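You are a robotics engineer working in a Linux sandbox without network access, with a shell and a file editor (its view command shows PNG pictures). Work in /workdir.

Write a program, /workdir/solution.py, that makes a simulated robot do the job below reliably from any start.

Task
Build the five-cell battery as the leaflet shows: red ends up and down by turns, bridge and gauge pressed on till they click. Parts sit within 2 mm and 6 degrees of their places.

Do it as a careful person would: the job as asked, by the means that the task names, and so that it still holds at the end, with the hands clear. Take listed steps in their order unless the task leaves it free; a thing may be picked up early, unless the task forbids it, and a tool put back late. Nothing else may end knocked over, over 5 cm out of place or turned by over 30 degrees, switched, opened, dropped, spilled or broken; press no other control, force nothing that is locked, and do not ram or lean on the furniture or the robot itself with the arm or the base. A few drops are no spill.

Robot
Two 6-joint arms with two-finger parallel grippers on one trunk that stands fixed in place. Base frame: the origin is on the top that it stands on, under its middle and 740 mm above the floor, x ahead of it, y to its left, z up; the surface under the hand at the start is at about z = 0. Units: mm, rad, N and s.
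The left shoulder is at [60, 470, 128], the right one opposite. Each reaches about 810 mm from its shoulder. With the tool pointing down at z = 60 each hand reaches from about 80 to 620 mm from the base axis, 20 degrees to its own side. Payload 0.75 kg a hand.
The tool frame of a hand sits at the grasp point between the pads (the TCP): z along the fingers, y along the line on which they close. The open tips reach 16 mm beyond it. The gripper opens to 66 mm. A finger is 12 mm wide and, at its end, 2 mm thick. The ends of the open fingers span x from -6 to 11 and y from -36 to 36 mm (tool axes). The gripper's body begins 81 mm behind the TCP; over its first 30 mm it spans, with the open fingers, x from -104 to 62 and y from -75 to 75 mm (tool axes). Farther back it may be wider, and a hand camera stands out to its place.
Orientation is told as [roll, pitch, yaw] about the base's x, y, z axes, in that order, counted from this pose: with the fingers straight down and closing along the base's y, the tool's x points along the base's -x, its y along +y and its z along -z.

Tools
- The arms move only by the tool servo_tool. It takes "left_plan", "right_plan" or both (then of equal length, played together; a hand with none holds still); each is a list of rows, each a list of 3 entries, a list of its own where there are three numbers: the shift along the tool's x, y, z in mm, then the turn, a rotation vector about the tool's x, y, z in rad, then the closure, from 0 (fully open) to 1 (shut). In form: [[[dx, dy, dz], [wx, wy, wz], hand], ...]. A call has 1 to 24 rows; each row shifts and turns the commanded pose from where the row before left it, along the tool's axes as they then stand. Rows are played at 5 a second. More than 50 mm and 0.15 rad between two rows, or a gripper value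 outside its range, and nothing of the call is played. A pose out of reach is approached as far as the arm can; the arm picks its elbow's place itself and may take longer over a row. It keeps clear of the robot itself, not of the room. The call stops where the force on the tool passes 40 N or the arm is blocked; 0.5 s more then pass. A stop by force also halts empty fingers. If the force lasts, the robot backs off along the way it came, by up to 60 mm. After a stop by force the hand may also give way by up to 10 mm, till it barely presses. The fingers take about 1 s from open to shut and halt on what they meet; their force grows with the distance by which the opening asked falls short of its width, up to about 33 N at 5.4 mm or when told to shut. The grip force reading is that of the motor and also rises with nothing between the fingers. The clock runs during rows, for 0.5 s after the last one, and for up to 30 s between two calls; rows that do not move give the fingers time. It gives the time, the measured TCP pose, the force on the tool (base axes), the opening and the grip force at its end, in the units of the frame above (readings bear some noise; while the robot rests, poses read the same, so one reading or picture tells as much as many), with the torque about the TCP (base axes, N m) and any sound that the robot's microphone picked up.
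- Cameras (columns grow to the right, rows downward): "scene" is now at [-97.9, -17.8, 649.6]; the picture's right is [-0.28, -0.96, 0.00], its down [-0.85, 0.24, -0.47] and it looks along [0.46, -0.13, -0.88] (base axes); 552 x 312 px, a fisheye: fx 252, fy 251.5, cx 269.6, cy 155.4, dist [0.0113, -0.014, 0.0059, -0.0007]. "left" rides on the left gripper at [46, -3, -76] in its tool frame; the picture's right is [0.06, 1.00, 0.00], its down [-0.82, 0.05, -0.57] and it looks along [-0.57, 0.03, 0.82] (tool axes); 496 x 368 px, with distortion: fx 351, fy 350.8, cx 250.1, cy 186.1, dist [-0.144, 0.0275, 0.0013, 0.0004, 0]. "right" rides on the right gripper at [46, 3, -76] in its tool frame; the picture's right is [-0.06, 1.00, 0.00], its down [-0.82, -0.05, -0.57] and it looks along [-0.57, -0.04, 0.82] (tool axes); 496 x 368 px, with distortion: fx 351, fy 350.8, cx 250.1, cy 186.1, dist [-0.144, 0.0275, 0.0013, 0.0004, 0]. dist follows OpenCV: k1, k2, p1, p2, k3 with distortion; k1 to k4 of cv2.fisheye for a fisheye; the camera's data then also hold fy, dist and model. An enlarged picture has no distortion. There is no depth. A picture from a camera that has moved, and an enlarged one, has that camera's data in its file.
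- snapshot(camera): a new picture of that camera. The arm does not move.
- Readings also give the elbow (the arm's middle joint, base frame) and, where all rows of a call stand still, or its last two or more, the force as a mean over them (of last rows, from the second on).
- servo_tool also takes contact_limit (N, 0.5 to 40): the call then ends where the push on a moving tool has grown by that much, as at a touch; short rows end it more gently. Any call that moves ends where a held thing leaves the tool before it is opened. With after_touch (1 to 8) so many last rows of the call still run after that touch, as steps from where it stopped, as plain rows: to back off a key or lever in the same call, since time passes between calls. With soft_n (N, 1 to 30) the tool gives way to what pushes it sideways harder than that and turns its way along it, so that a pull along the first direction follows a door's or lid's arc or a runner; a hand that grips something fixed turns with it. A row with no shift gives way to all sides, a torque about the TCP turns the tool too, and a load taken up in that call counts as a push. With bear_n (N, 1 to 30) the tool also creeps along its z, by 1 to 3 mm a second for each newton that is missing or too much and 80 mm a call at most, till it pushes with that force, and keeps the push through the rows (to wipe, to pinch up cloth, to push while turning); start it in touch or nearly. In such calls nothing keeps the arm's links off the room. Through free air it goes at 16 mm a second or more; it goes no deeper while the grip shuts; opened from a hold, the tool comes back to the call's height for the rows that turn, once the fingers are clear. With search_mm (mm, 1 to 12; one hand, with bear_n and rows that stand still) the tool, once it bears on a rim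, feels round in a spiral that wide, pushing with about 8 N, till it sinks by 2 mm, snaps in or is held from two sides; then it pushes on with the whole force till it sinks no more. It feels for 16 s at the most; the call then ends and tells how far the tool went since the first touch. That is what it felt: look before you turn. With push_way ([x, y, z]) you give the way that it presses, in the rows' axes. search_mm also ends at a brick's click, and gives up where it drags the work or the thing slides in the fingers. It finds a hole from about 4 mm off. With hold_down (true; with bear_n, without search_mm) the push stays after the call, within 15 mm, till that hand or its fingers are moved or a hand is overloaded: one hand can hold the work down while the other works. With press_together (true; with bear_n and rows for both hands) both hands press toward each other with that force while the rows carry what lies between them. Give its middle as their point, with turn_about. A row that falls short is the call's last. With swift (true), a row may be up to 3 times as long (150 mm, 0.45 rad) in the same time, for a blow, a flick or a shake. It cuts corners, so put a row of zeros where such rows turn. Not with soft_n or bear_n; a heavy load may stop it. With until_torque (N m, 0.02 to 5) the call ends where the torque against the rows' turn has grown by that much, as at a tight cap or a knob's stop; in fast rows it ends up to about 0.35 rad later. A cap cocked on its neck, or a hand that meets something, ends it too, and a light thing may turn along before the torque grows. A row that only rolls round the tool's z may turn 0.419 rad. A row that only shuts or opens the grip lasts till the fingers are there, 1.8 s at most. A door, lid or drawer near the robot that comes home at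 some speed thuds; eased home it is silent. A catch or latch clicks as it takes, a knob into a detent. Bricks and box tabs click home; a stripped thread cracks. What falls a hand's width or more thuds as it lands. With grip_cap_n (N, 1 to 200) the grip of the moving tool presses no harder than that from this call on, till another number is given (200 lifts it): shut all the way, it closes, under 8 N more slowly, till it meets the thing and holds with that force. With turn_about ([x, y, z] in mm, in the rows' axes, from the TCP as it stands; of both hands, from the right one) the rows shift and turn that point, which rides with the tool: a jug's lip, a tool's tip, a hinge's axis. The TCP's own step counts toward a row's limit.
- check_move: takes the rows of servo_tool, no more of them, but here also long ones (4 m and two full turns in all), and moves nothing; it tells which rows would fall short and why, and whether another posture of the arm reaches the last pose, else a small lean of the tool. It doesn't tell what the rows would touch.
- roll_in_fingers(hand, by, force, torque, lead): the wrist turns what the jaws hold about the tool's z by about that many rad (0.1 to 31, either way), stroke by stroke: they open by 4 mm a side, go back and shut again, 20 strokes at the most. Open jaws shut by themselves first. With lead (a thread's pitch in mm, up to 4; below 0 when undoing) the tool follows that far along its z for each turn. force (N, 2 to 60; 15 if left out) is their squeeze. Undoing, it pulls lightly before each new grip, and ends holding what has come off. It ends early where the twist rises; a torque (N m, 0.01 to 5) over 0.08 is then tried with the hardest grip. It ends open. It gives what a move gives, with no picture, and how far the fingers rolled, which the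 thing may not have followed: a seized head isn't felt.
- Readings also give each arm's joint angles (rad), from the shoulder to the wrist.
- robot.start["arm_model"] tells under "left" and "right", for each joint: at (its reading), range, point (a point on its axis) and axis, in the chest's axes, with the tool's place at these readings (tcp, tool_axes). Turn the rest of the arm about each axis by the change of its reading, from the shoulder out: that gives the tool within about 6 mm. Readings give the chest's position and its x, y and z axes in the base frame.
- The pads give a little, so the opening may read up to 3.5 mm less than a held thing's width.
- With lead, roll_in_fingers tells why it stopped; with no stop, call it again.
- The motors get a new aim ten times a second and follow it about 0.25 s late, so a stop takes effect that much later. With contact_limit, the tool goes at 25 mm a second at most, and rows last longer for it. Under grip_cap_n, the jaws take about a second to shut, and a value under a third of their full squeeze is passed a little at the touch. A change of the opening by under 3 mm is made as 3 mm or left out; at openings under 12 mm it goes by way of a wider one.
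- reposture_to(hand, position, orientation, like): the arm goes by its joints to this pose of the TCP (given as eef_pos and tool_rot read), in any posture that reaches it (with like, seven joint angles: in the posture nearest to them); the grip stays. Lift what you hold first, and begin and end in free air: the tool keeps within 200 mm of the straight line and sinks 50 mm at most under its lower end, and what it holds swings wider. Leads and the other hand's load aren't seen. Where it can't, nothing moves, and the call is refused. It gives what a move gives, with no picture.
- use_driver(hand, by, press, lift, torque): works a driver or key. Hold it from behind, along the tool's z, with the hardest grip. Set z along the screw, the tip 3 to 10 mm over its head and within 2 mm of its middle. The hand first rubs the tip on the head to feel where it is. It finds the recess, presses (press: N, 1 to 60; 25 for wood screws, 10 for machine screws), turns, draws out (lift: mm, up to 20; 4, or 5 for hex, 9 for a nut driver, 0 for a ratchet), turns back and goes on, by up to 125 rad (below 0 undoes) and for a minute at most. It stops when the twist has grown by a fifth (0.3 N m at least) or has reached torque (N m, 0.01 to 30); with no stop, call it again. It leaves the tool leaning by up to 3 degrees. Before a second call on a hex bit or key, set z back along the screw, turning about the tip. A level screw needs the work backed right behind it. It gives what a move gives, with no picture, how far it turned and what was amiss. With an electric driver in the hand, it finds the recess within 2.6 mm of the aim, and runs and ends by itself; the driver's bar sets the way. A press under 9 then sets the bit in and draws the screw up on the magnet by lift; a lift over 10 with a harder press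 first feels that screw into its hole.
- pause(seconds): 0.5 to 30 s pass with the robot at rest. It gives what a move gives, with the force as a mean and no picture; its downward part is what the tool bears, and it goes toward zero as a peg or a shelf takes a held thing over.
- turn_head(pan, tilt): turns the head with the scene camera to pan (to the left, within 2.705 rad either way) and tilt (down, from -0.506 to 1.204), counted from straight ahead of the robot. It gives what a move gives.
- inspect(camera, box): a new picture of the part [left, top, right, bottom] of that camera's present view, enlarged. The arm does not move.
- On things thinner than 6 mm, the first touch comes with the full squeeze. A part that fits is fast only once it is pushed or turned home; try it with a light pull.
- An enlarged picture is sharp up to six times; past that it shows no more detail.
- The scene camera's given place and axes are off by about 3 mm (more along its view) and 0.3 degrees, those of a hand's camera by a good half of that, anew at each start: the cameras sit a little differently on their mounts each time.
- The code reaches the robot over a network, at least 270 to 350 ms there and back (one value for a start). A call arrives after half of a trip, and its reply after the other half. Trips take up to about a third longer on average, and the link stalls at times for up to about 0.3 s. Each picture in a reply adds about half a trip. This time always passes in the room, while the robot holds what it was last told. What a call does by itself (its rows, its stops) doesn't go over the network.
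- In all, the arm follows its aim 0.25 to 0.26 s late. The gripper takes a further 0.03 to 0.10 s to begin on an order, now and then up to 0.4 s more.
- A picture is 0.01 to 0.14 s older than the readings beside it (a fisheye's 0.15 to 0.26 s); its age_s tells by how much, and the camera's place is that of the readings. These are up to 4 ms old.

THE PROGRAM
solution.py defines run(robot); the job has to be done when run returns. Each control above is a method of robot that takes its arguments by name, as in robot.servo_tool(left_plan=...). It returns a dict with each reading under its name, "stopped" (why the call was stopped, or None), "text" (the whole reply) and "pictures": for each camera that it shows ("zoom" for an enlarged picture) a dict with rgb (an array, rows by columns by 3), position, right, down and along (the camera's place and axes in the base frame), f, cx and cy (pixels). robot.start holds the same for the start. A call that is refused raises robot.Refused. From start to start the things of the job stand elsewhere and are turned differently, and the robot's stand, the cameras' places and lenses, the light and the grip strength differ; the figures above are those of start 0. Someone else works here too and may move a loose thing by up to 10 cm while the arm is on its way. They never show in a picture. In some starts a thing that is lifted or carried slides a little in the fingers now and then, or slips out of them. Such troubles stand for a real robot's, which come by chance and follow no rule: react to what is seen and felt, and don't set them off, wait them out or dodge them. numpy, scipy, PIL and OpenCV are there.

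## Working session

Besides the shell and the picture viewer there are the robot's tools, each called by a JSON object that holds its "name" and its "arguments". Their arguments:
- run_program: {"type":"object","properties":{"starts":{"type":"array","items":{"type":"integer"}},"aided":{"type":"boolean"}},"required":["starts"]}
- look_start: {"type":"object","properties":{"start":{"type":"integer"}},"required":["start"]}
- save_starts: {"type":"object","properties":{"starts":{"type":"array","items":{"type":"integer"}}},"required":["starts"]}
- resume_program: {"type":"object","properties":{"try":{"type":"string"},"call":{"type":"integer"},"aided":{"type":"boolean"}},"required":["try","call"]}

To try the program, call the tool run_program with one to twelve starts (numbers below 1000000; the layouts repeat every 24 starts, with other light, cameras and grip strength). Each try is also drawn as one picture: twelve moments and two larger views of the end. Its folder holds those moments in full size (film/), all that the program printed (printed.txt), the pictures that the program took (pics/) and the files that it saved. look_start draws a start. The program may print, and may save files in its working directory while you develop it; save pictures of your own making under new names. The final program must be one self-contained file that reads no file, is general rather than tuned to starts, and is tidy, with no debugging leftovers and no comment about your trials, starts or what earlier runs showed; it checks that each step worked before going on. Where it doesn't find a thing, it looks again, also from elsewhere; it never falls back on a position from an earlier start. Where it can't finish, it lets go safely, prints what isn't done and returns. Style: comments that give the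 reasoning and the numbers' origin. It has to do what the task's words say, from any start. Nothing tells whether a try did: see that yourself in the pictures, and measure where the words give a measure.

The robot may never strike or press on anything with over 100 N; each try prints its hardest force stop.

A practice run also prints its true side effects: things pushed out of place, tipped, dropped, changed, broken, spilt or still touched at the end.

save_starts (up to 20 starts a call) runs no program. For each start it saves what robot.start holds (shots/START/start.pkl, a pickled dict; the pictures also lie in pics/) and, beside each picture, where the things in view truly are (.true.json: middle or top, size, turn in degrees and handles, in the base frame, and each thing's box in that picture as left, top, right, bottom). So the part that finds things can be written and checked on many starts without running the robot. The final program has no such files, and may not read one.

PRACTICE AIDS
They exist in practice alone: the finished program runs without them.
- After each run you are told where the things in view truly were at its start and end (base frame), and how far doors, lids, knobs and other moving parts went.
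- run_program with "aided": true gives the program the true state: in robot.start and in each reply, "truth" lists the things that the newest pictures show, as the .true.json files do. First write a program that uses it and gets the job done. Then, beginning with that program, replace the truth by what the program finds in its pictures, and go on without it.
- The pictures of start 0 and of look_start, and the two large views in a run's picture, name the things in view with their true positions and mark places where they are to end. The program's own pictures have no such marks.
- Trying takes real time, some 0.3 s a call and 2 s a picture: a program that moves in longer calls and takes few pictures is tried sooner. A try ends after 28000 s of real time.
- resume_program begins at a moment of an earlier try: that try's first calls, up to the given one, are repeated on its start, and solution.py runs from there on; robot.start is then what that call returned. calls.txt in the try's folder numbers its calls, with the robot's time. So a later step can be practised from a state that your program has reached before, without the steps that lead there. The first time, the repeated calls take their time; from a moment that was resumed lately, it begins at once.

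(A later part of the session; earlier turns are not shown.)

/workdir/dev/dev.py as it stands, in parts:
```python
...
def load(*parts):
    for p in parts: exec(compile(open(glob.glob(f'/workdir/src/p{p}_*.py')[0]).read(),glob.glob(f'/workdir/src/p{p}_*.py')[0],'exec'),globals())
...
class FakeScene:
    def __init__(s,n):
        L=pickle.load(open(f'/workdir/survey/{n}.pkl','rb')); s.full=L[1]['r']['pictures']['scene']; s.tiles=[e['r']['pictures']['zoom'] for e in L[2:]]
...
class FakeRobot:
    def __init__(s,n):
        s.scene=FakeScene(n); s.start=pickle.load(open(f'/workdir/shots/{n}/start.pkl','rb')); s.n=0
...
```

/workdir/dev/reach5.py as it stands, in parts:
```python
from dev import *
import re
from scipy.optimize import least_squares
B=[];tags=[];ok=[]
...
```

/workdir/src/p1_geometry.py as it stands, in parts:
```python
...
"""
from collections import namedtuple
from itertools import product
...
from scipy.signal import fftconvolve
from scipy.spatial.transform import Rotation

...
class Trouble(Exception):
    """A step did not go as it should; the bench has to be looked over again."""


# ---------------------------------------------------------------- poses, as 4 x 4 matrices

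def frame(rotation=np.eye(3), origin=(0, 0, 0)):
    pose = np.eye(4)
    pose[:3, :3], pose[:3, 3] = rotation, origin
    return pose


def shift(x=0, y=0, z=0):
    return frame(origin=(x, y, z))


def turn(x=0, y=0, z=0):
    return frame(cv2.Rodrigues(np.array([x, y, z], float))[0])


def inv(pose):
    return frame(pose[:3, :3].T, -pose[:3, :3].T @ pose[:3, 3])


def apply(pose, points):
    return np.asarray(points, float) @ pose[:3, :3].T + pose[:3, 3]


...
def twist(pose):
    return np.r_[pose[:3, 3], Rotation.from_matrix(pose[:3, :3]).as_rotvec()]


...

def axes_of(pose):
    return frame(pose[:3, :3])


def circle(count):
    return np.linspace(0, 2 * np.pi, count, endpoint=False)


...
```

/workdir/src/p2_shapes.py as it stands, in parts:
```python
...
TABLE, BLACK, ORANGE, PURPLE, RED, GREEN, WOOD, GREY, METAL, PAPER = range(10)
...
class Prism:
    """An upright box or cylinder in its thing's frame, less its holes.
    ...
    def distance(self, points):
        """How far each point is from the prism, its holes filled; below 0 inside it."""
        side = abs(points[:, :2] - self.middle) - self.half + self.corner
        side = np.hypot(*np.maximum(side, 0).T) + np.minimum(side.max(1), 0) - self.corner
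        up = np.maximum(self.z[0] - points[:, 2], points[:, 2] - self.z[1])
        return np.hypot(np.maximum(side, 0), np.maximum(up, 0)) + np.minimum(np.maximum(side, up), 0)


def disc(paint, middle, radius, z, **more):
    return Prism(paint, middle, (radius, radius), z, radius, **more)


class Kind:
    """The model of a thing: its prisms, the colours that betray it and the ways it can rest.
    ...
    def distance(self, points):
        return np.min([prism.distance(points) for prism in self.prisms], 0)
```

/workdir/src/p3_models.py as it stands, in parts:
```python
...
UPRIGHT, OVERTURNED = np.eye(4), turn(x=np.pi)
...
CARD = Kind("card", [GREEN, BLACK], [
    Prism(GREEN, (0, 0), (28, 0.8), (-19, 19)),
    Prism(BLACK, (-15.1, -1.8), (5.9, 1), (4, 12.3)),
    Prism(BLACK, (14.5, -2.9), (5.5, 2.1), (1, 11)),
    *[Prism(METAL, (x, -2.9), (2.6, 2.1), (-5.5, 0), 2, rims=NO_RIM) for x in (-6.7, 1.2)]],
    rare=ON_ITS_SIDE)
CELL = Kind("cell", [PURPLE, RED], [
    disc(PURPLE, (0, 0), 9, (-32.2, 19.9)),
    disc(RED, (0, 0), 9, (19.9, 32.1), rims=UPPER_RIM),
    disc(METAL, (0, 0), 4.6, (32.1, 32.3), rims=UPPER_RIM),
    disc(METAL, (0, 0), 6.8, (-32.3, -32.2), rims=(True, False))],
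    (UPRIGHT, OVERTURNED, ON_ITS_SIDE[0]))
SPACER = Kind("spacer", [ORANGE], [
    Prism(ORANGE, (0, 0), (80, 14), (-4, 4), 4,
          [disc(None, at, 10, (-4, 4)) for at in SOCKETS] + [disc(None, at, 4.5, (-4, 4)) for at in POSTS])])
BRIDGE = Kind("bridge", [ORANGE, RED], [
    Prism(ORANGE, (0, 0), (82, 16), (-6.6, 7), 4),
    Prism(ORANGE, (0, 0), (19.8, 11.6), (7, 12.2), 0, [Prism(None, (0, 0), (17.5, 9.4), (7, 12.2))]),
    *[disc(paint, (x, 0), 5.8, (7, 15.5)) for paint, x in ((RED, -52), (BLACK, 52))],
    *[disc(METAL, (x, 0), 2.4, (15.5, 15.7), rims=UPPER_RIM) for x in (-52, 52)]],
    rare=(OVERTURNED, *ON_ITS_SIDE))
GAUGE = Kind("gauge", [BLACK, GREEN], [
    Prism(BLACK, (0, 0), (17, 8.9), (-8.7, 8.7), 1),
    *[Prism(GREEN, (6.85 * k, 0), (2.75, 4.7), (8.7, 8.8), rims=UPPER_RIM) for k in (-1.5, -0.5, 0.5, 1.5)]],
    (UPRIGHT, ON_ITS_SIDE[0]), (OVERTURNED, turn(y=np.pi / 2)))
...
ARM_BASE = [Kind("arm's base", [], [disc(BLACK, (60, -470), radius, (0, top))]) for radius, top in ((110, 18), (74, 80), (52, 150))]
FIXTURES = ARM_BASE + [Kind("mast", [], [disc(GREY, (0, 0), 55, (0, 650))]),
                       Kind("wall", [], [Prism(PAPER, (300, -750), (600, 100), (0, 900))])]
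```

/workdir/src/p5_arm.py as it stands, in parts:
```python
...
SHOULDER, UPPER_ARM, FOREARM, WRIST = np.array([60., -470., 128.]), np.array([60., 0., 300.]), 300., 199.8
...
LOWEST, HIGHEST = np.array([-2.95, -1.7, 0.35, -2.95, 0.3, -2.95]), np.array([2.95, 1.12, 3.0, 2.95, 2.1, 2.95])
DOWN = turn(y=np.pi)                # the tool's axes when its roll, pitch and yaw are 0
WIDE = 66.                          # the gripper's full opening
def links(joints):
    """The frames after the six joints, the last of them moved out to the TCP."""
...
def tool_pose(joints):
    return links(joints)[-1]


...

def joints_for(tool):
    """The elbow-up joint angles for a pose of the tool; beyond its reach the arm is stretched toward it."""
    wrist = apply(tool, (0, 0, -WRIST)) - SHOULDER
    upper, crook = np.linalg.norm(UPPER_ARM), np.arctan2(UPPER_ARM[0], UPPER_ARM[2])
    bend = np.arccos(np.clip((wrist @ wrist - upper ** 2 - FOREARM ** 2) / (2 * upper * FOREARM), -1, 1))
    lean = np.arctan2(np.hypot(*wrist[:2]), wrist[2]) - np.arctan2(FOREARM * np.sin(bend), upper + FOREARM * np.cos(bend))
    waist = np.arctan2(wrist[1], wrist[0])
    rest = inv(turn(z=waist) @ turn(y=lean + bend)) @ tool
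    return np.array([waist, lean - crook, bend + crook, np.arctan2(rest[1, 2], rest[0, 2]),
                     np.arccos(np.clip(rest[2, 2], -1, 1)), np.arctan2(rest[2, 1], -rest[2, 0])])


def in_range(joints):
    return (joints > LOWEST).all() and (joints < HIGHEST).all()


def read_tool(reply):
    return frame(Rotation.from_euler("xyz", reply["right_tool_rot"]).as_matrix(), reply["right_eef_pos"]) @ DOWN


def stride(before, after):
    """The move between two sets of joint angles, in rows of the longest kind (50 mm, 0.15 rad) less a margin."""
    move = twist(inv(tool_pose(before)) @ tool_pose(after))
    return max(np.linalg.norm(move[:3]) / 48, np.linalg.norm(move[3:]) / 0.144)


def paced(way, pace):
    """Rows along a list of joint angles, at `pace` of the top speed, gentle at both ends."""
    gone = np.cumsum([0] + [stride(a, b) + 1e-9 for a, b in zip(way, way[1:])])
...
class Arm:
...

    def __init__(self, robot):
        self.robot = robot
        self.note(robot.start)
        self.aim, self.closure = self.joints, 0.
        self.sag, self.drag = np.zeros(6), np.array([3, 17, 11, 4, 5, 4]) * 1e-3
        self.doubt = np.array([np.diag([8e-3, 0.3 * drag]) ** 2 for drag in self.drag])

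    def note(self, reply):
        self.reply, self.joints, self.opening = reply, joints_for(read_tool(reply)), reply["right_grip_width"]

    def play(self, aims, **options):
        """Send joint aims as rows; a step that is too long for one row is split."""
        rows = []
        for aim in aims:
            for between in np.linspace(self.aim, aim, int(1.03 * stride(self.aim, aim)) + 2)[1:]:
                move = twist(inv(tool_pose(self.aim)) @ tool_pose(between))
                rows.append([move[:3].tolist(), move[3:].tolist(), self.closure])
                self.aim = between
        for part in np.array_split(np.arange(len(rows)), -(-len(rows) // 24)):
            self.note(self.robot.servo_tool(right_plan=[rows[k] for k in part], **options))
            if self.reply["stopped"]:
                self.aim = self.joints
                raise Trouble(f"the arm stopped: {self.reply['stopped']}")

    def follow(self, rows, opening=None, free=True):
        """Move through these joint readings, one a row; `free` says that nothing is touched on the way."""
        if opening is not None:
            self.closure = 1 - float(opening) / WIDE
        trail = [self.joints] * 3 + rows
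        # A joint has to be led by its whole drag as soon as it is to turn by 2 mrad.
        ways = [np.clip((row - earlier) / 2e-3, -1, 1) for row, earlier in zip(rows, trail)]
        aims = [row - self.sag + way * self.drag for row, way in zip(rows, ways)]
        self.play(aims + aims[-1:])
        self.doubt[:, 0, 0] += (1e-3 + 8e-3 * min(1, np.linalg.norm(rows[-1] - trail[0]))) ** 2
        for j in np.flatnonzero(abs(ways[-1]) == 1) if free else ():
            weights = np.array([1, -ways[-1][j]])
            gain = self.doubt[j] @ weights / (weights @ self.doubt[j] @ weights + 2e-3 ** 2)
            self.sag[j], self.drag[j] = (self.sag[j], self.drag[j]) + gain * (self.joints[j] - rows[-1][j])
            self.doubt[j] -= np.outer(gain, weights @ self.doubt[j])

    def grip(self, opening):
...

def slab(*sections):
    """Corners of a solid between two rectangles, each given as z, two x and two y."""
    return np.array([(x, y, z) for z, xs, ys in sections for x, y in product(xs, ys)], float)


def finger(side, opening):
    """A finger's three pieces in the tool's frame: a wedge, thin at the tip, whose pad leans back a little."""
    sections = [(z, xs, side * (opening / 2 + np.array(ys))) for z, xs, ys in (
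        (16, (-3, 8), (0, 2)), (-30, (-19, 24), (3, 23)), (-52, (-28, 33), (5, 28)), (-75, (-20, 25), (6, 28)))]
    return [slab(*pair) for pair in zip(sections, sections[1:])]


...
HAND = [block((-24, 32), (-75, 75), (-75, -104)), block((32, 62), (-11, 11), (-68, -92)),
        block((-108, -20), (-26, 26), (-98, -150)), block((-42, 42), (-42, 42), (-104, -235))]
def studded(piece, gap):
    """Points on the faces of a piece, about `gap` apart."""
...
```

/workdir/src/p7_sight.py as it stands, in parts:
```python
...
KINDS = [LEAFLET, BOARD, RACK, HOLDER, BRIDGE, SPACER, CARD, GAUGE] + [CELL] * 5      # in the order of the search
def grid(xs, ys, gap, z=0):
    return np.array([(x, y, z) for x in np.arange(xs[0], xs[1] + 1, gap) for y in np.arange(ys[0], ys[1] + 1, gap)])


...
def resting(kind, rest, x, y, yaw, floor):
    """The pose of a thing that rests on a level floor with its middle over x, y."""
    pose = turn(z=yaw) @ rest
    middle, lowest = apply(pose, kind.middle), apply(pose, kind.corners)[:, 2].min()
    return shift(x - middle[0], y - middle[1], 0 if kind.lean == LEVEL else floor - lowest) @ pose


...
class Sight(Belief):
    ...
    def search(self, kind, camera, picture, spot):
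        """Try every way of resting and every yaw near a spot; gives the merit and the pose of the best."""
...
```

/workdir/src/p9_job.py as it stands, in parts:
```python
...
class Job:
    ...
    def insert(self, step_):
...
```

```bash
cd /workdir; mkdir -p bak; cp -r src bak/src_a; python - <<'EOF'
import re
p='src/p5_arm.py'; s=open(p).read()
a=s.index('def joints_for(tool):'); b=s.index('def read_tool(reply):')
s=s[:a]+'''def joints_for(tool):
    """The elbow-up joint angles for a pose of the tool, or for many; beyond its reach the arm is stretched toward it."""
    x, y, z = np.moveaxis(tool[..., :3, 3] - WRIST * tool[..., :3, 2] - SHOULDER, -1, 0)
    upper, crook = np.linalg.norm(UPPER_ARM), np.arctan2(UPPER_ARM[0], UPPER_ARM[2])
    bend = np.arccos(np.clip((x ** 2 + y ** 2 + z ** 2 - upper ** 2 - FOREARM ** 2) / (2 * upper * FOREARM), -1, 1))
    lean = np.arctan2(np.hypot(x, y), z) - np.arctan2(FOREARM * np.sin(bend), upper + FOREARM * np.cos(bend))
    waist, pitch = np.arctan2(y, x), lean + bend
    along = np.stack([np.sin(pitch) * np.cos(waist), np.sin(pitch) * np.sin(waist), np.cos(pitch)], -1)
    side = np.stack([-np.sin(waist), np.cos(waist), 0 * waist], -1)
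    rest = np.stack([np.cross(side, along), side, along], -2) @ tool[..., :3, :3]      # the tool in the forearm's axes
    return np.stack([waist, lean - crook, bend + crook, np.arctan2(rest[..., 1, 2], rest[..., 0, 2]),
                     np.arccos(np.clip(rest[..., 2, 2], -1, 1)), np.arctan2(rest[..., 2, 1], -rest[..., 2, 0])], -1)


def spare_turn(joints):
    """How far each joint is from the nearer end of its range."""
    return np.minimum(joints - LOWEST, HIGHEST - joints)


def arch(start, goal, height, drawn_in=0, count=9):
    """A way by the joints, on which the shoulder rises by `height` and the elbow draws the hand in."""
    shares = np.linspace(0, 1, count)
    way = start + np.outer(shares ** 2 * (3 - 2 * shares), goal - start)
    way += np.outer(np.sin(np.pi * shares), (0, -height - drawn_in, drawn_in, 0, 0, 0))
    return np.clip(way, np.min([LOWEST, start, goal], 0), np.max([HIGHEST, start, goal], 0))


'''+s[b:]
a=s.index('    def __init__(self, robot):\n        self.robot = robot'); b=s.index('def slab(')
s=s[:a]+'''    def __init__(self, robot):
        self.robot, self.clicks = robot, 0
        self.take(robot.start)
        self.aim, self.closure = self.joints, 0.
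        self.sag, self.drag = np.zeros(6), np.array([3, 17, 11, 4, 5, 4]) * 1e-3
        self.doubt = np.array([np.diag([8e-3, 0.3 * drag]) ** 2 for drag in self.drag])

    def take(self, reply):
        self.joints, self.opening = joints_for(read_tool(reply)), reply["right_grip_width"]
        self.push = reply["right_wrist_force"][2]
        self.clicks += bool(re.search("heard:.*(snap|click)", reply["text"]))

    def row(self, before, after):
        move = twist(inv(tool_pose(before)) @ tool_pose(after))
        return [move[:3].tolist(), move[3:].tolist(), self.closure]

    def play(self, aims, **options):
        """Send joint aims as rows; a step that is too long for one row is split."""
        rows = []
        for aim in aims:
            way = np.linspace(self.aim, aim, int(1.03 * stride(self.aim, aim)) + 2)
            rows += [self.row(*pair) for pair in zip(way, way[1:])]
            self.aim = aim
        for part in np.array_split(np.arange(len(rows)), -(-len(rows) // 24)):
            reply = self.robot.servo_tool(right_plan=[rows[k] for k in part], **options)
            self.take(reply)
            if reply["stopped"] or "out of reach" in reply["text"]:
                self.aim = self.joints      # the next rows count from where the arm is
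                self.doubt[:, 0, 0] += 8e-3 ** 2
                raise Halted(reply["stopped"] or "a pose was out of reach")

    def reaches(self, tool):
        """Whether the robot, which keeps a distance from its own body, would come to this reading of the tool."""
        way = [*arch(self.aim, joints_for(tool @ shift(z=-80)), 0.35), joints_for(tool) - self.sag]
        return "fall short" not in self.robot.check_move(right_plan=[self.row(*pair) for pair in zip(way, way[1:])])["text"]

    def follow(self, rows, opening=None, free=True, **options):
        """Move through these joint readings, one a row; `free` says that nothing is touched on the way."""
        if opening is not None:
            self.closure = 1 - float(opening) / WIDE
        trail = [self.joints] * 3 + rows
        # A joint has to be led by its whole drag as soon as it is to turn by 2 mrad.
        ways = [np.clip((row - earlier) / 2e-3, -1, 1) for row, earlier in zip(rows, trail)]
        aims = [row - self.sag + way * self.drag for row, way in zip(rows, ways)]
        self.play(aims + aims[-1:], **options)
        self.doubt[:, 0, 0] += (1e-3 + 8e-3 * min(1, np.linalg.norm(rows[-1] - trail[0]))) ** 2
        for j in np.flatnonzero(abs(ways[-1]) == 1) if free else ():
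            weights = np.array([1, -ways[-1][j]])
            gain = self.doubt[j] @ weights / (weights @ self.doubt[j] @ weights + 2e-3 ** 2)
            self.sag[j], self.drag[j] = (self.sag[j], self.drag[j]) + gain * (self.joints[j] - rows[-1][j])
            self.doubt[j] -= np.outer(gain, weights @ self.doubt[j])

    def grip(self, opening):
        """Work the fingers alone, and wait for them."""
        self.closure = 1 - float(opening) / WIDE
        self.play([self.aim] * 2)


'''+s[b:]
open(p,'w').write(s)

p='src/p1_geometry.py'; s=open(p).read()
s=s.replace('from collections import namedtuple','import re\nfrom collections import namedtuple')
s=s.replace('''looked over again."""
''','''looked over again."""


class Halted(Trouble):
    """The arm did not get to the end of a move."""
''')
s=s.replace('''def axes_of(pose):
    return frame(pose[:3, :3])
''','''def level_at(pose, point):
    """The bench's axes at a point of a thing, in the thing's frame."""
    return inv(pose) @ frame(origin=apply(pose, point))


def lifted(pose, height):
    return shift(z=height) @ pose
''')
open(p,'w').write(s)
EOF
grep -n "axes_of\|in_range" src/*.py; python -c "
import pickle; d=pickle.load(open('/workdir/shots/0/start.pkl','rb')); print(d.keys()); print(d['text'][:300])"
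cat > src/p8_plan.py <<'EOF'
# ---------------------------------------------------------------- planning

Grip = namedtuple("Grip", "pose width")         # the tool's pose in the part's frame, and the part's width there
PAD = 2.5, 16                       # x of the fingers' middle and z of their tips, in the tool's frame
BACK_OFF = 45                       # from a grip to the pose from which it is looked at
STEEPEST = np.radians(57)           # a flatter tool has its camera on the table
REGRIP = 3                          # the cost of putting a part down on the way; a plain grip in the open costs 0.2


def grips(points, width, bite, angles, across=np.eye(4)):
    """Grips that close along the part's y (turned by `across`) at these points, with the tips `bite` beyond them.

    The angles, in degrees about the closing line, count from a hand that comes down the part's z.
    """
    return [Grip(shift(*point) @ across @ turn(y=np.radians(angle)) @ DOWN @ turn(z=half) @ shift(-PAD[0], 0, bite - PAD[1]), width)
            for point, angle, half in product(points, angles, (0, np.pi))]


LENGTHWISE, EDGEWISE = turn(z=np.pi / 2), turn(x=np.pi / 2)
GRIPS = {
    # Only the top 6.5 mm of the card, its ends and a gap of 18 mm in its middle are free of chips.
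    CARD: (grips([(0, 0, 14.5)], 1.6, 5, (0, 20, -20, 35, -35))
           + grips([(23, 0, 15.5)], 1.6, 3.5, (30,)) + grips([(-23, 0, 15.5)], 1.6, 3.5, (-30,))),
    # A tip that leans on a lying cell clears the table by 2 mm.
    CELL: (grips([(0, 0, 20)], 18, 4, (0, 15, 37, 45, 53, 90)) + grips([(0, 0, -20)], 18, 4, (180, 165, 143, 135, 127, 90))
           + grips([(0, 0, 0)], 18, 4, (90, 70, 110)) + grips([(0, 0, 27), (0, 0, -27)], 18, 4, (90,))),
    SPACER: grips([(x, 0, 0) for x in (0, -24, 24)], 28, 2.5, (0,)),
    BRIDGE: grips([(x, 0, 0) for x in (0, -24, 24)], 32, 4.5, (0,)),
    # The gauge's lowest 5.2 mm go into the socket.
    GAUGE: (grips([(0, 0, 3)], 17.8, 3.5, (0,)) + grips([(0, 0, 3)], 34, 3.5, (0,), LENGTHWISE)
            + grips([(0, 0, 3)], 17.8, 2, (20, 37)) + grips([(0, 0, 3)], 34, 2, (20, 37, 50), LENGTHWISE)
            + grips([(0, 0, 0)], 17.8, 2.5, (20, 45, 90, 135, 160, 180))
            + grips([(0, 0, 0)], 34, 2.5, (20, 45, 70, 90, 110, 135, 160, 180), LENGTHWISE)
            + grips([(0, 0, 0)], 17.4, 2.5, (0, 25, -25, 45, -45), EDGEWISE))}
# The turns that leave a part as it was.
SYMMETRIES = {kind: np.array([turn(z=angle) for angle in circle(count)])
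              for kind, count in ((CARD, 1), (CELL, 24), (SPACER, 2), (BRIDGE, 1), (GAUGE, 2))}
# The gauge is so small and light that the pads turn it square to them from this far off, in rad.
SKEWS = {GAUGE: (0, 0.2, -0.2, 0.4, -0.4)}


def hull_points():
    """Points on the hand, the side of the finger that each belongs to, and the radius that closes the gaps between them."""
    pieces = [(piece, side, 10 if k else 4) for side in (1, -1) for k, piece in enumerate(finger(side, 0))]
    pieces += [(piece, 0, 15) for piece in HAND]
    rows = np.array([(*point, side, (gap - 4) / 2) for piece, side, gap in pieces for point in studded(piece, gap)])
    return rows[:, :3], rows[:, 3:4] * (0, 0.5, 0), rows[:, 4]


HULL, HULL_SIDES, HULL_RADII = hull_points()


def room(points, radii, obstacles, enough):
    """The least gap between these balls and the obstacles, which are (kind, pose)."""
    gap = enough
    for kind, pose in obstacles:
        own = (points - pose[:3, 3]) @ pose[:3, :3]
        near = (abs(own - kind.middle) - kind.half).max(1) - radii < gap
        if near.any():
            gap = min(gap, (kind.distance(own[near]) - radii[near]).min())
    return gap


def off_limits(tool, enough):
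    """About how far the hand is from the zone round the arm's base which the robot keeps it out of, however shut it is."""
    return room(apply(tool, HULL + WIDE * HULL_SIDES), 0 * HULL_RADII, [(KEEP_OUT, np.eye(4))], enough)


def clearance(joints, opening, obstacles, enough, load=np.zeros((0, 3))):
    """The room round the forearm, the hand and the points of its load.

    All is taken 2 mm higher than it is, since a fingertip that just clears a top is in no danger.
    """
    frames = links(joints)
    points = np.vstack([np.linspace(frames[2][:3, 3], frames[4][:3, 3], 8), apply(frames[5], np.vstack([HULL + opening * HULL_SIDES, load]))])
    points[:, 2] += 2
    radii = np.r_[[48] * 8, HULL_RADII, np.zeros(len(load))]
    # The zone round the base is known to about 10 mm; within that, the robot itself is asked.
    return min(room(points, radii, obstacles, enough), (points[:, 2] - radii).min(), off_limits(frames[5], enough) + 12)


def strain(tools):
    """What poses of the tool cost by themselves: by their lean, and by joints near their ends."""
    lean, slant = np.arccos(np.clip(-tools[..., 2, 2], -1, 1)), tools[..., 2, 1]
    joints = joints_for(np.array([tools, tools @ shift(z=-BACK_OFF), lifted(tools, 35)]))
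    spare = spare_turn(joints)
    cost = 2 * lean ** 2 + 8 * slant ** 2 + np.exp(-abs(spare[0]) / 0.12).sum(-1) + 0.03 * joints[0, ..., 5] ** 2
    # The fingers have to close about level.
    return np.where((lean < STEEPEST) & (abs(slant) < 0.45) & (spare.min((0, -1)) > 0), cost, np.inf)


def tightness(tool, width, obstacles):
    """What it costs that the open hand comes near other things, at a grip and on its way there."""
    gap = min(clearance(joints_for(tool @ shift(z=-back)), width + 5, obstacles, 10) + back / 12 for back in (0, 12, 28, BACK_OFF))
    return np.inf if gap < -1.5 else 6 * (np.exp(-gap / 2.5) - np.exp(-4))


def stopovers(kind, obstacles):
    """The poses in which a part can be put down, at the two freest spots in front of the robot."""
    spots = grid((140, 320), (-330, 0), 20, 9)
    merit = np.array([room(spot[None], np.zeros(1), obstacles, 90) for spot in spots]) - 0.05 * np.linalg.norm(spots - (200, -200, 9), axis=1)
    best = spots[merit.argmax()]
    second = spots[np.argmax(merit - 1e3 * (np.linalg.norm(spots - best, axis=1) < 70))]
    return [resting(kind, rest, x, y, yaw, 0) for x, y, _ in (best, second) for rest, odds in kind.rests if odds == 1
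            for yaw in circle(1 if kind is CELL and abs(rest[2, 2]) > 0.5 else 12)]


def skewed(pose, angle):
    """The pose of a thing after it has turned on the spot."""
    return frame(turn(z=angle)[:3, :3] @ pose[:3, :3], pose[:3, 3])


Move = namedtuple("Move", "cost skew grip target final")


def best_move(kind, pose, goal, obstacles, reluctance, held=None):
    """The first move of the cheapest way for a part to its goal, maybe by stopovers, where it is gripped anew.

    `held` is the grip that the part is in already. With no goal, any stopover will do. The dear checks, of
    tightness and of the caller's `reluctance` to have the tool at a pose, are made only on ways that look best.
    """
    options, symmetries = GRIPS[kind] + [held] * bool(held), SYMMETRIES[kind]
    skews = (0,) if held else SKEWS.get(kind, (0,))
    stops = stopovers(kind, obstacles) if goal is None or kind is not CARD else []      # the card would fall over
    places = np.array([skewed(pose, skew) for skew in skews] + stops + [goal] * (goal is not None))[:, None] @ symmetries
    tools = places[:, None] @ np.array([grip.pose for grip in options])[:, None]
    cost = strain(tools) + 0.1                          # by place, grip and symmetry
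    unchecked, sources = np.ones(cost.shape, bool), len(skews)
    ends = np.arange(sources, len(places)) if goal is None else np.array([len(places) - 1])
    weight = np.where(np.isin(np.arange(len(places)), ends), 2, 1)       # the last placing has to be the surest
    cost *= weight[:, None, None]
    # A grip far from the middle lets a part swing.
    swing = np.array([0.03 * np.linalg.norm(apply(grip.pose, (PAD[0], 0, 12))[:2]) for grip in options])
    cost[:sources] += 8 * np.abs(skews)[:, None, None] + swing[:, None]
    if held:
        cost[0], cost[0, -1], unchecked[0] = np.inf, 0, False
    while True:
        least = cost.min(2)
        takes = least + np.where(np.arange(len(options)) < len(GRIPS[kind]), 0, np.inf)
        takes[0] = least[0]
        carries = takes[:, None] + least[None] + REGRIP     # from, to, grip
        carries[:, :sources] = np.inf
        totals, before, _ = dijkstra(carries.min(2), indices=range(sources), return_predecessors=True, min_only=True)
        way = [ends[totals[ends].argmin()]]
        if np.isinf(totals[way[0]]):
            return Move(np.inf, 0, None, None, False)
        while way[0] >= sources:
            way.insert(0, before[way[0]])
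        stances = [(place, grip, cost[place, grip].argmin())
                   for leg in zip(way, way[1:]) for grip in [carries[leg].argmin()] for place in leg]
        doubtful = [stance for stance in stances if unchecked[stance]]
        if not doubtful:
            (source, grip, symmetry), (place, _, turned) = stances[:2]
            grip = Grip(symmetries[symmetry] @ options[grip].pose, options[grip].width)
            return Move(totals[way[-1]], skews[source], grip, places[place, turned], len(way) == 2 and goal is not None)
        for stance in doubtful:
            extra = tightness(tools[stance], options[stance[1]].width, obstacles)
            cost[stance] += weight[stance[0]] * (extra + reluctance(tools[stance]) if np.isfinite(extra) else extra)
            unchecked[stance] = False


EOF
python - <<'EOF'
p='/workdir/src/p1_geometry.py'; s=open(p).read()
s=s.replace('from scipy.spatial.transform','from scipy.sparse.csgraph import dijkstra\nfrom scipy.spatial.transform'); open(p,'w').write(s)
p='/workdir/src/p3_models.py'; s=open(p).read()
a=s.index('FIXTURES =')
s=s[:a]+'''KEEP_OUT = Kind("zone round the base", [], [disc(BLACK, (60, -470), 110, (-50, 87))])      # as check_move tells it
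FIXTURES = ARM_BASE + [Kind("mast", [], [disc(GREY, (0, 0), 55, (0, 650))]),
                       Kind("wall", [], [Prism(PAPER, (300, -750), (600, 100), (0, 900))])]


'''
open(p,'w').write(s)
EOF
cat > dev/plan.py <<'EOF'
from dev import *
SEATS=[(CARD,shift(0,-28,25))]+[(CELL,shift(x,0,38.6)) for x in (-48,0,48)]+[(CELL,shift(x,0,38.6)@OVERTURNED) for x in (-24,24)]+[(SPACER,shift(z=52.3)),(BRIDGE,shift(z=78.6)),(GAUGE,shift(z=94.3))]
def reluctance(T):
    g=off_limits(T,30); return 0 if g>6 else 4 if g>1 else np.inf
for s in map(int,sys.argv[1:]):
    P=pickle.load(open(f'/workdir/tmp/surv{s}.pkl','rb'))[:13]; H=P[3]; done=set(); out=[]; t0=time.time()
    for kind,seat in SEATS:
        goal=H@seat
        obs=lambda i:[(k,P[j]) for j,k in enumerate(KINDS) if j!=i]+[(k,np.eye(4)) for k in FIXTURES]
        c=[i for i,k in enumerate(KINDS) if k is kind and i not in done]
        if kind is CELL:
            best=max(P[i][2,2]*seat[2,2] for i in c); c=[i for i in c if P[i][2,2]*seat[2,2]>best-0.5]
        i=min(c,key=lambda i:best_move(kind,P[i],goal,obs(i),reluctance).cost) if len(c)>1 else c[0]; txt=kind.name[:2]+':'
        for n in range(5):
            m=best_move(kind,P[i],goal,obs(i),reluctance)
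            if m.grip is None: txt+='NONE'; break
            T=skewed(P[i],m.skew)@m.grip.pose; gap=clearance(joints_for(T),m.grip.width+5,obs(i),10)
            txt+=f"{'>' if n else ''}{m.cost-3:.0f}"+(f"/{np.degrees(np.arccos(-T[2,2])):.0f}d" if T[2,2]>-.98 else '')+(f'g{gap:.1f}' if gap<3 else '')+(f's{m.skew}' if m.skew else '')
            m2=best_move(kind,P[i],goal,obs(i),reluctance,m.grip)
            T=m2.target@m.grip.pose
            if T[2,2]>-.98: txt+=f"-{np.degrees(np.arccos(-T[2,2])):.0f}d"
            P[i]=m2.target
            if m2.final: break
        P[i]=goal; done.add(i); out.append(txt)
    print(s,f'{time.time()-t0:.0f}s',' '.join(out),flush=True)
EOF
cd dev; (python plan.py $(seq 0 11) > ../tmp/p1.txt 2>&1 & python plan.py $(seq 12 23) > ../tmp/p2.txt 2>&1; wait); cat ../tmp/p1.txt ../tmp/p2.txt
```

```text
src/p8_plan.py:73:    if not all(in_range(joints) for joints in postures):
src/p9_job.py:85:            if in_range(joints):
dict_keys(['stopped', 'text', 'time', 'left_eef_pos', 'left_tool_rot', 'left_wrist_force', 'left_moment', 'left_grip_width', 'left_grasp_force', 'left_joint angles', 'left_elbow', 'right_eef_pos', 'right_tool_rot', 'right_wrist_force', 'right_moment', 'right_grip_width', 'right_grasp_force', 'right_joint angles', 'right_elbow', 'chest position', 'chest axes', 'head pan, tilt', 'pictures', 'arm_model'])
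time: 0.0
left_eef_pos: [396.5, 470.3, 243.7]
left_tool_rot: [0.002, 0.009, -0.003]
left_wrist_force: [-0.7, 0.0, 0.6]
left_moment: [0.02, 0.03, -0.03]
left_grip_width: 65.9
left_grasp_force: 0.0
left_joint angles: [0.0, -0.07, 0.0, 1.6, -0.002, 1.62, -0.003]
left_elbow: [98.0, 470.1, 431.1]
right_e
0 14s ca:4/34d-35d ce:0 ce:0 ce:9>5/53d-37d ce:1 ce:1 sp:2 br:2 ga:3-20d
1 18s ca:1 ce:0 ce:5/52d-37d ce:9>5/53d-37d ce:1 ce:2/15d-15d sp:2 br:2 ga:3-20d
2 45s ca:0 ce:9>5/53d-37d ce:6/46dg2.8-45d ce:10/15d>5/53d-37d ce:1 ce:1 sp:2 br:1 ga:12/20d-20d>7/53d-37d
3 24s ca:0 ce:5/55d-37d ce:7/52dg1.3-37d ce:9/15d>5/53d-37d ce:1 ce:1 sp:2 br:1 ga:3/21d-20d
4 30s ca:1 ce:0 ce:9>5/53d-37d ce:9>5/53d-37d ce:1 ce:2/15d-15d sp:2 br:1 ga:3-20d
5 31s ca:1 ce:0 ce:9>5/53d-37d ce:10/14d>5/53d-37d ce:1 ce:1 sp:2 br:1 ga:12/20d-20d>8/53d-37d
6 33s ca:0 ce:5/53d-37d ce:9>5/53d-37d ce:11/12dg2.4>5/53d-37d ce:1 ce:1 sp:2 br:1 ga:3
7 5s ca:0 ce:0 ce:0 ce:0 ce:1 ce:1 sp:2 br:1 ga:3/17d-20d
8 6s ca:NONE ce:0 ce:0 ce:6/36d-53d ce:0 ce:0 sp:2 br:2 ga:2
9 11s ca:0 ce:0 ce:0 ce:0 ce:1 ce:1 sp:2 br:1 ga:12/25d-25d>7/53d-37d
10 35s ca:0 ce:6/37d-53d ce:9>5/53d-37d ce:9>5/53d-37d ce:1 ce:1 sp:2 br:1 ga:2
11 51s ca:1 ce:9>5/53d-37d ce:9>5/53d-37d ce:16/15dg-0.4>5/53d-37d ce:1 ce:1 sp:2 br:2 ga:8/25ds-0.2-37d
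12 55s ca:0 ce:9>5/53d-37d ce:9>5/53d-37d ce:9>5/53d-37d ce:1 ce:1 sp:2 br:1 ga:11>8/53d-37d
13 17s ca:1 ce:0 ce:7/40d-53d ce:10/15d>5/53d-37d ce:1 ce:1 sp:2 br:1 ga:2
14 40s ca:0 ce:6/47d-45d ce:9>5/53d-37d ce:11>6/53d-37d ce:1 ce:1 sp:2 br:1 ga:2
15 29s ca:1 ce:0 ce:9>5/53d-37d ce:9>5/53d-37d ce:1 ce:1 sp:2 br:1 ga:2
16 30s ca:0 ce:0 ce:9>5/53d-37d ce:11/15d>5/53d-37d ce:1 ce:1 sp:2 br:1 ga:3/19d-20d
17 33s ca:1 ce:0 ce:8/55dg1.7-37d ce:9>5/53d-37d ce:1 ce:1 sp:2 br:1 ga:13/27d-25d>8/40d-50d>2
18 30s ca:1 ce:0 ce:9>5/53d-37d ce:9>5/53d-37d ce:1 ce:1 sp:2 br:2 ga:2/15d
19 33s ca:0 ce:0 ce:9>5/53d-37d ce:11/15d>6/53d-37d ce:1 ce:1 sp:2 br:1 ga:2
20 13s ca:0 ce:0 ce:0 ce:9>5/53d-37d ce:1 ce:1 sp:2 br:2 ga:2/18d
21 13s ca:0 ce:0 ce:0 ce:10>5/53d-37d ce:1 ce:1 sp:2 br:1 ga:3/20d-20d
22 7s ca:5/35d-35d ce:0 ce:0 ce:6/30d-53d ce:1 ce:1 sp:2 br:1 ga:2
23 14s ca:1 ce:0 ce:0 ce:9>5/53d-37d ce:1 ce:1 sp:2 br:2/13d ga:2
```

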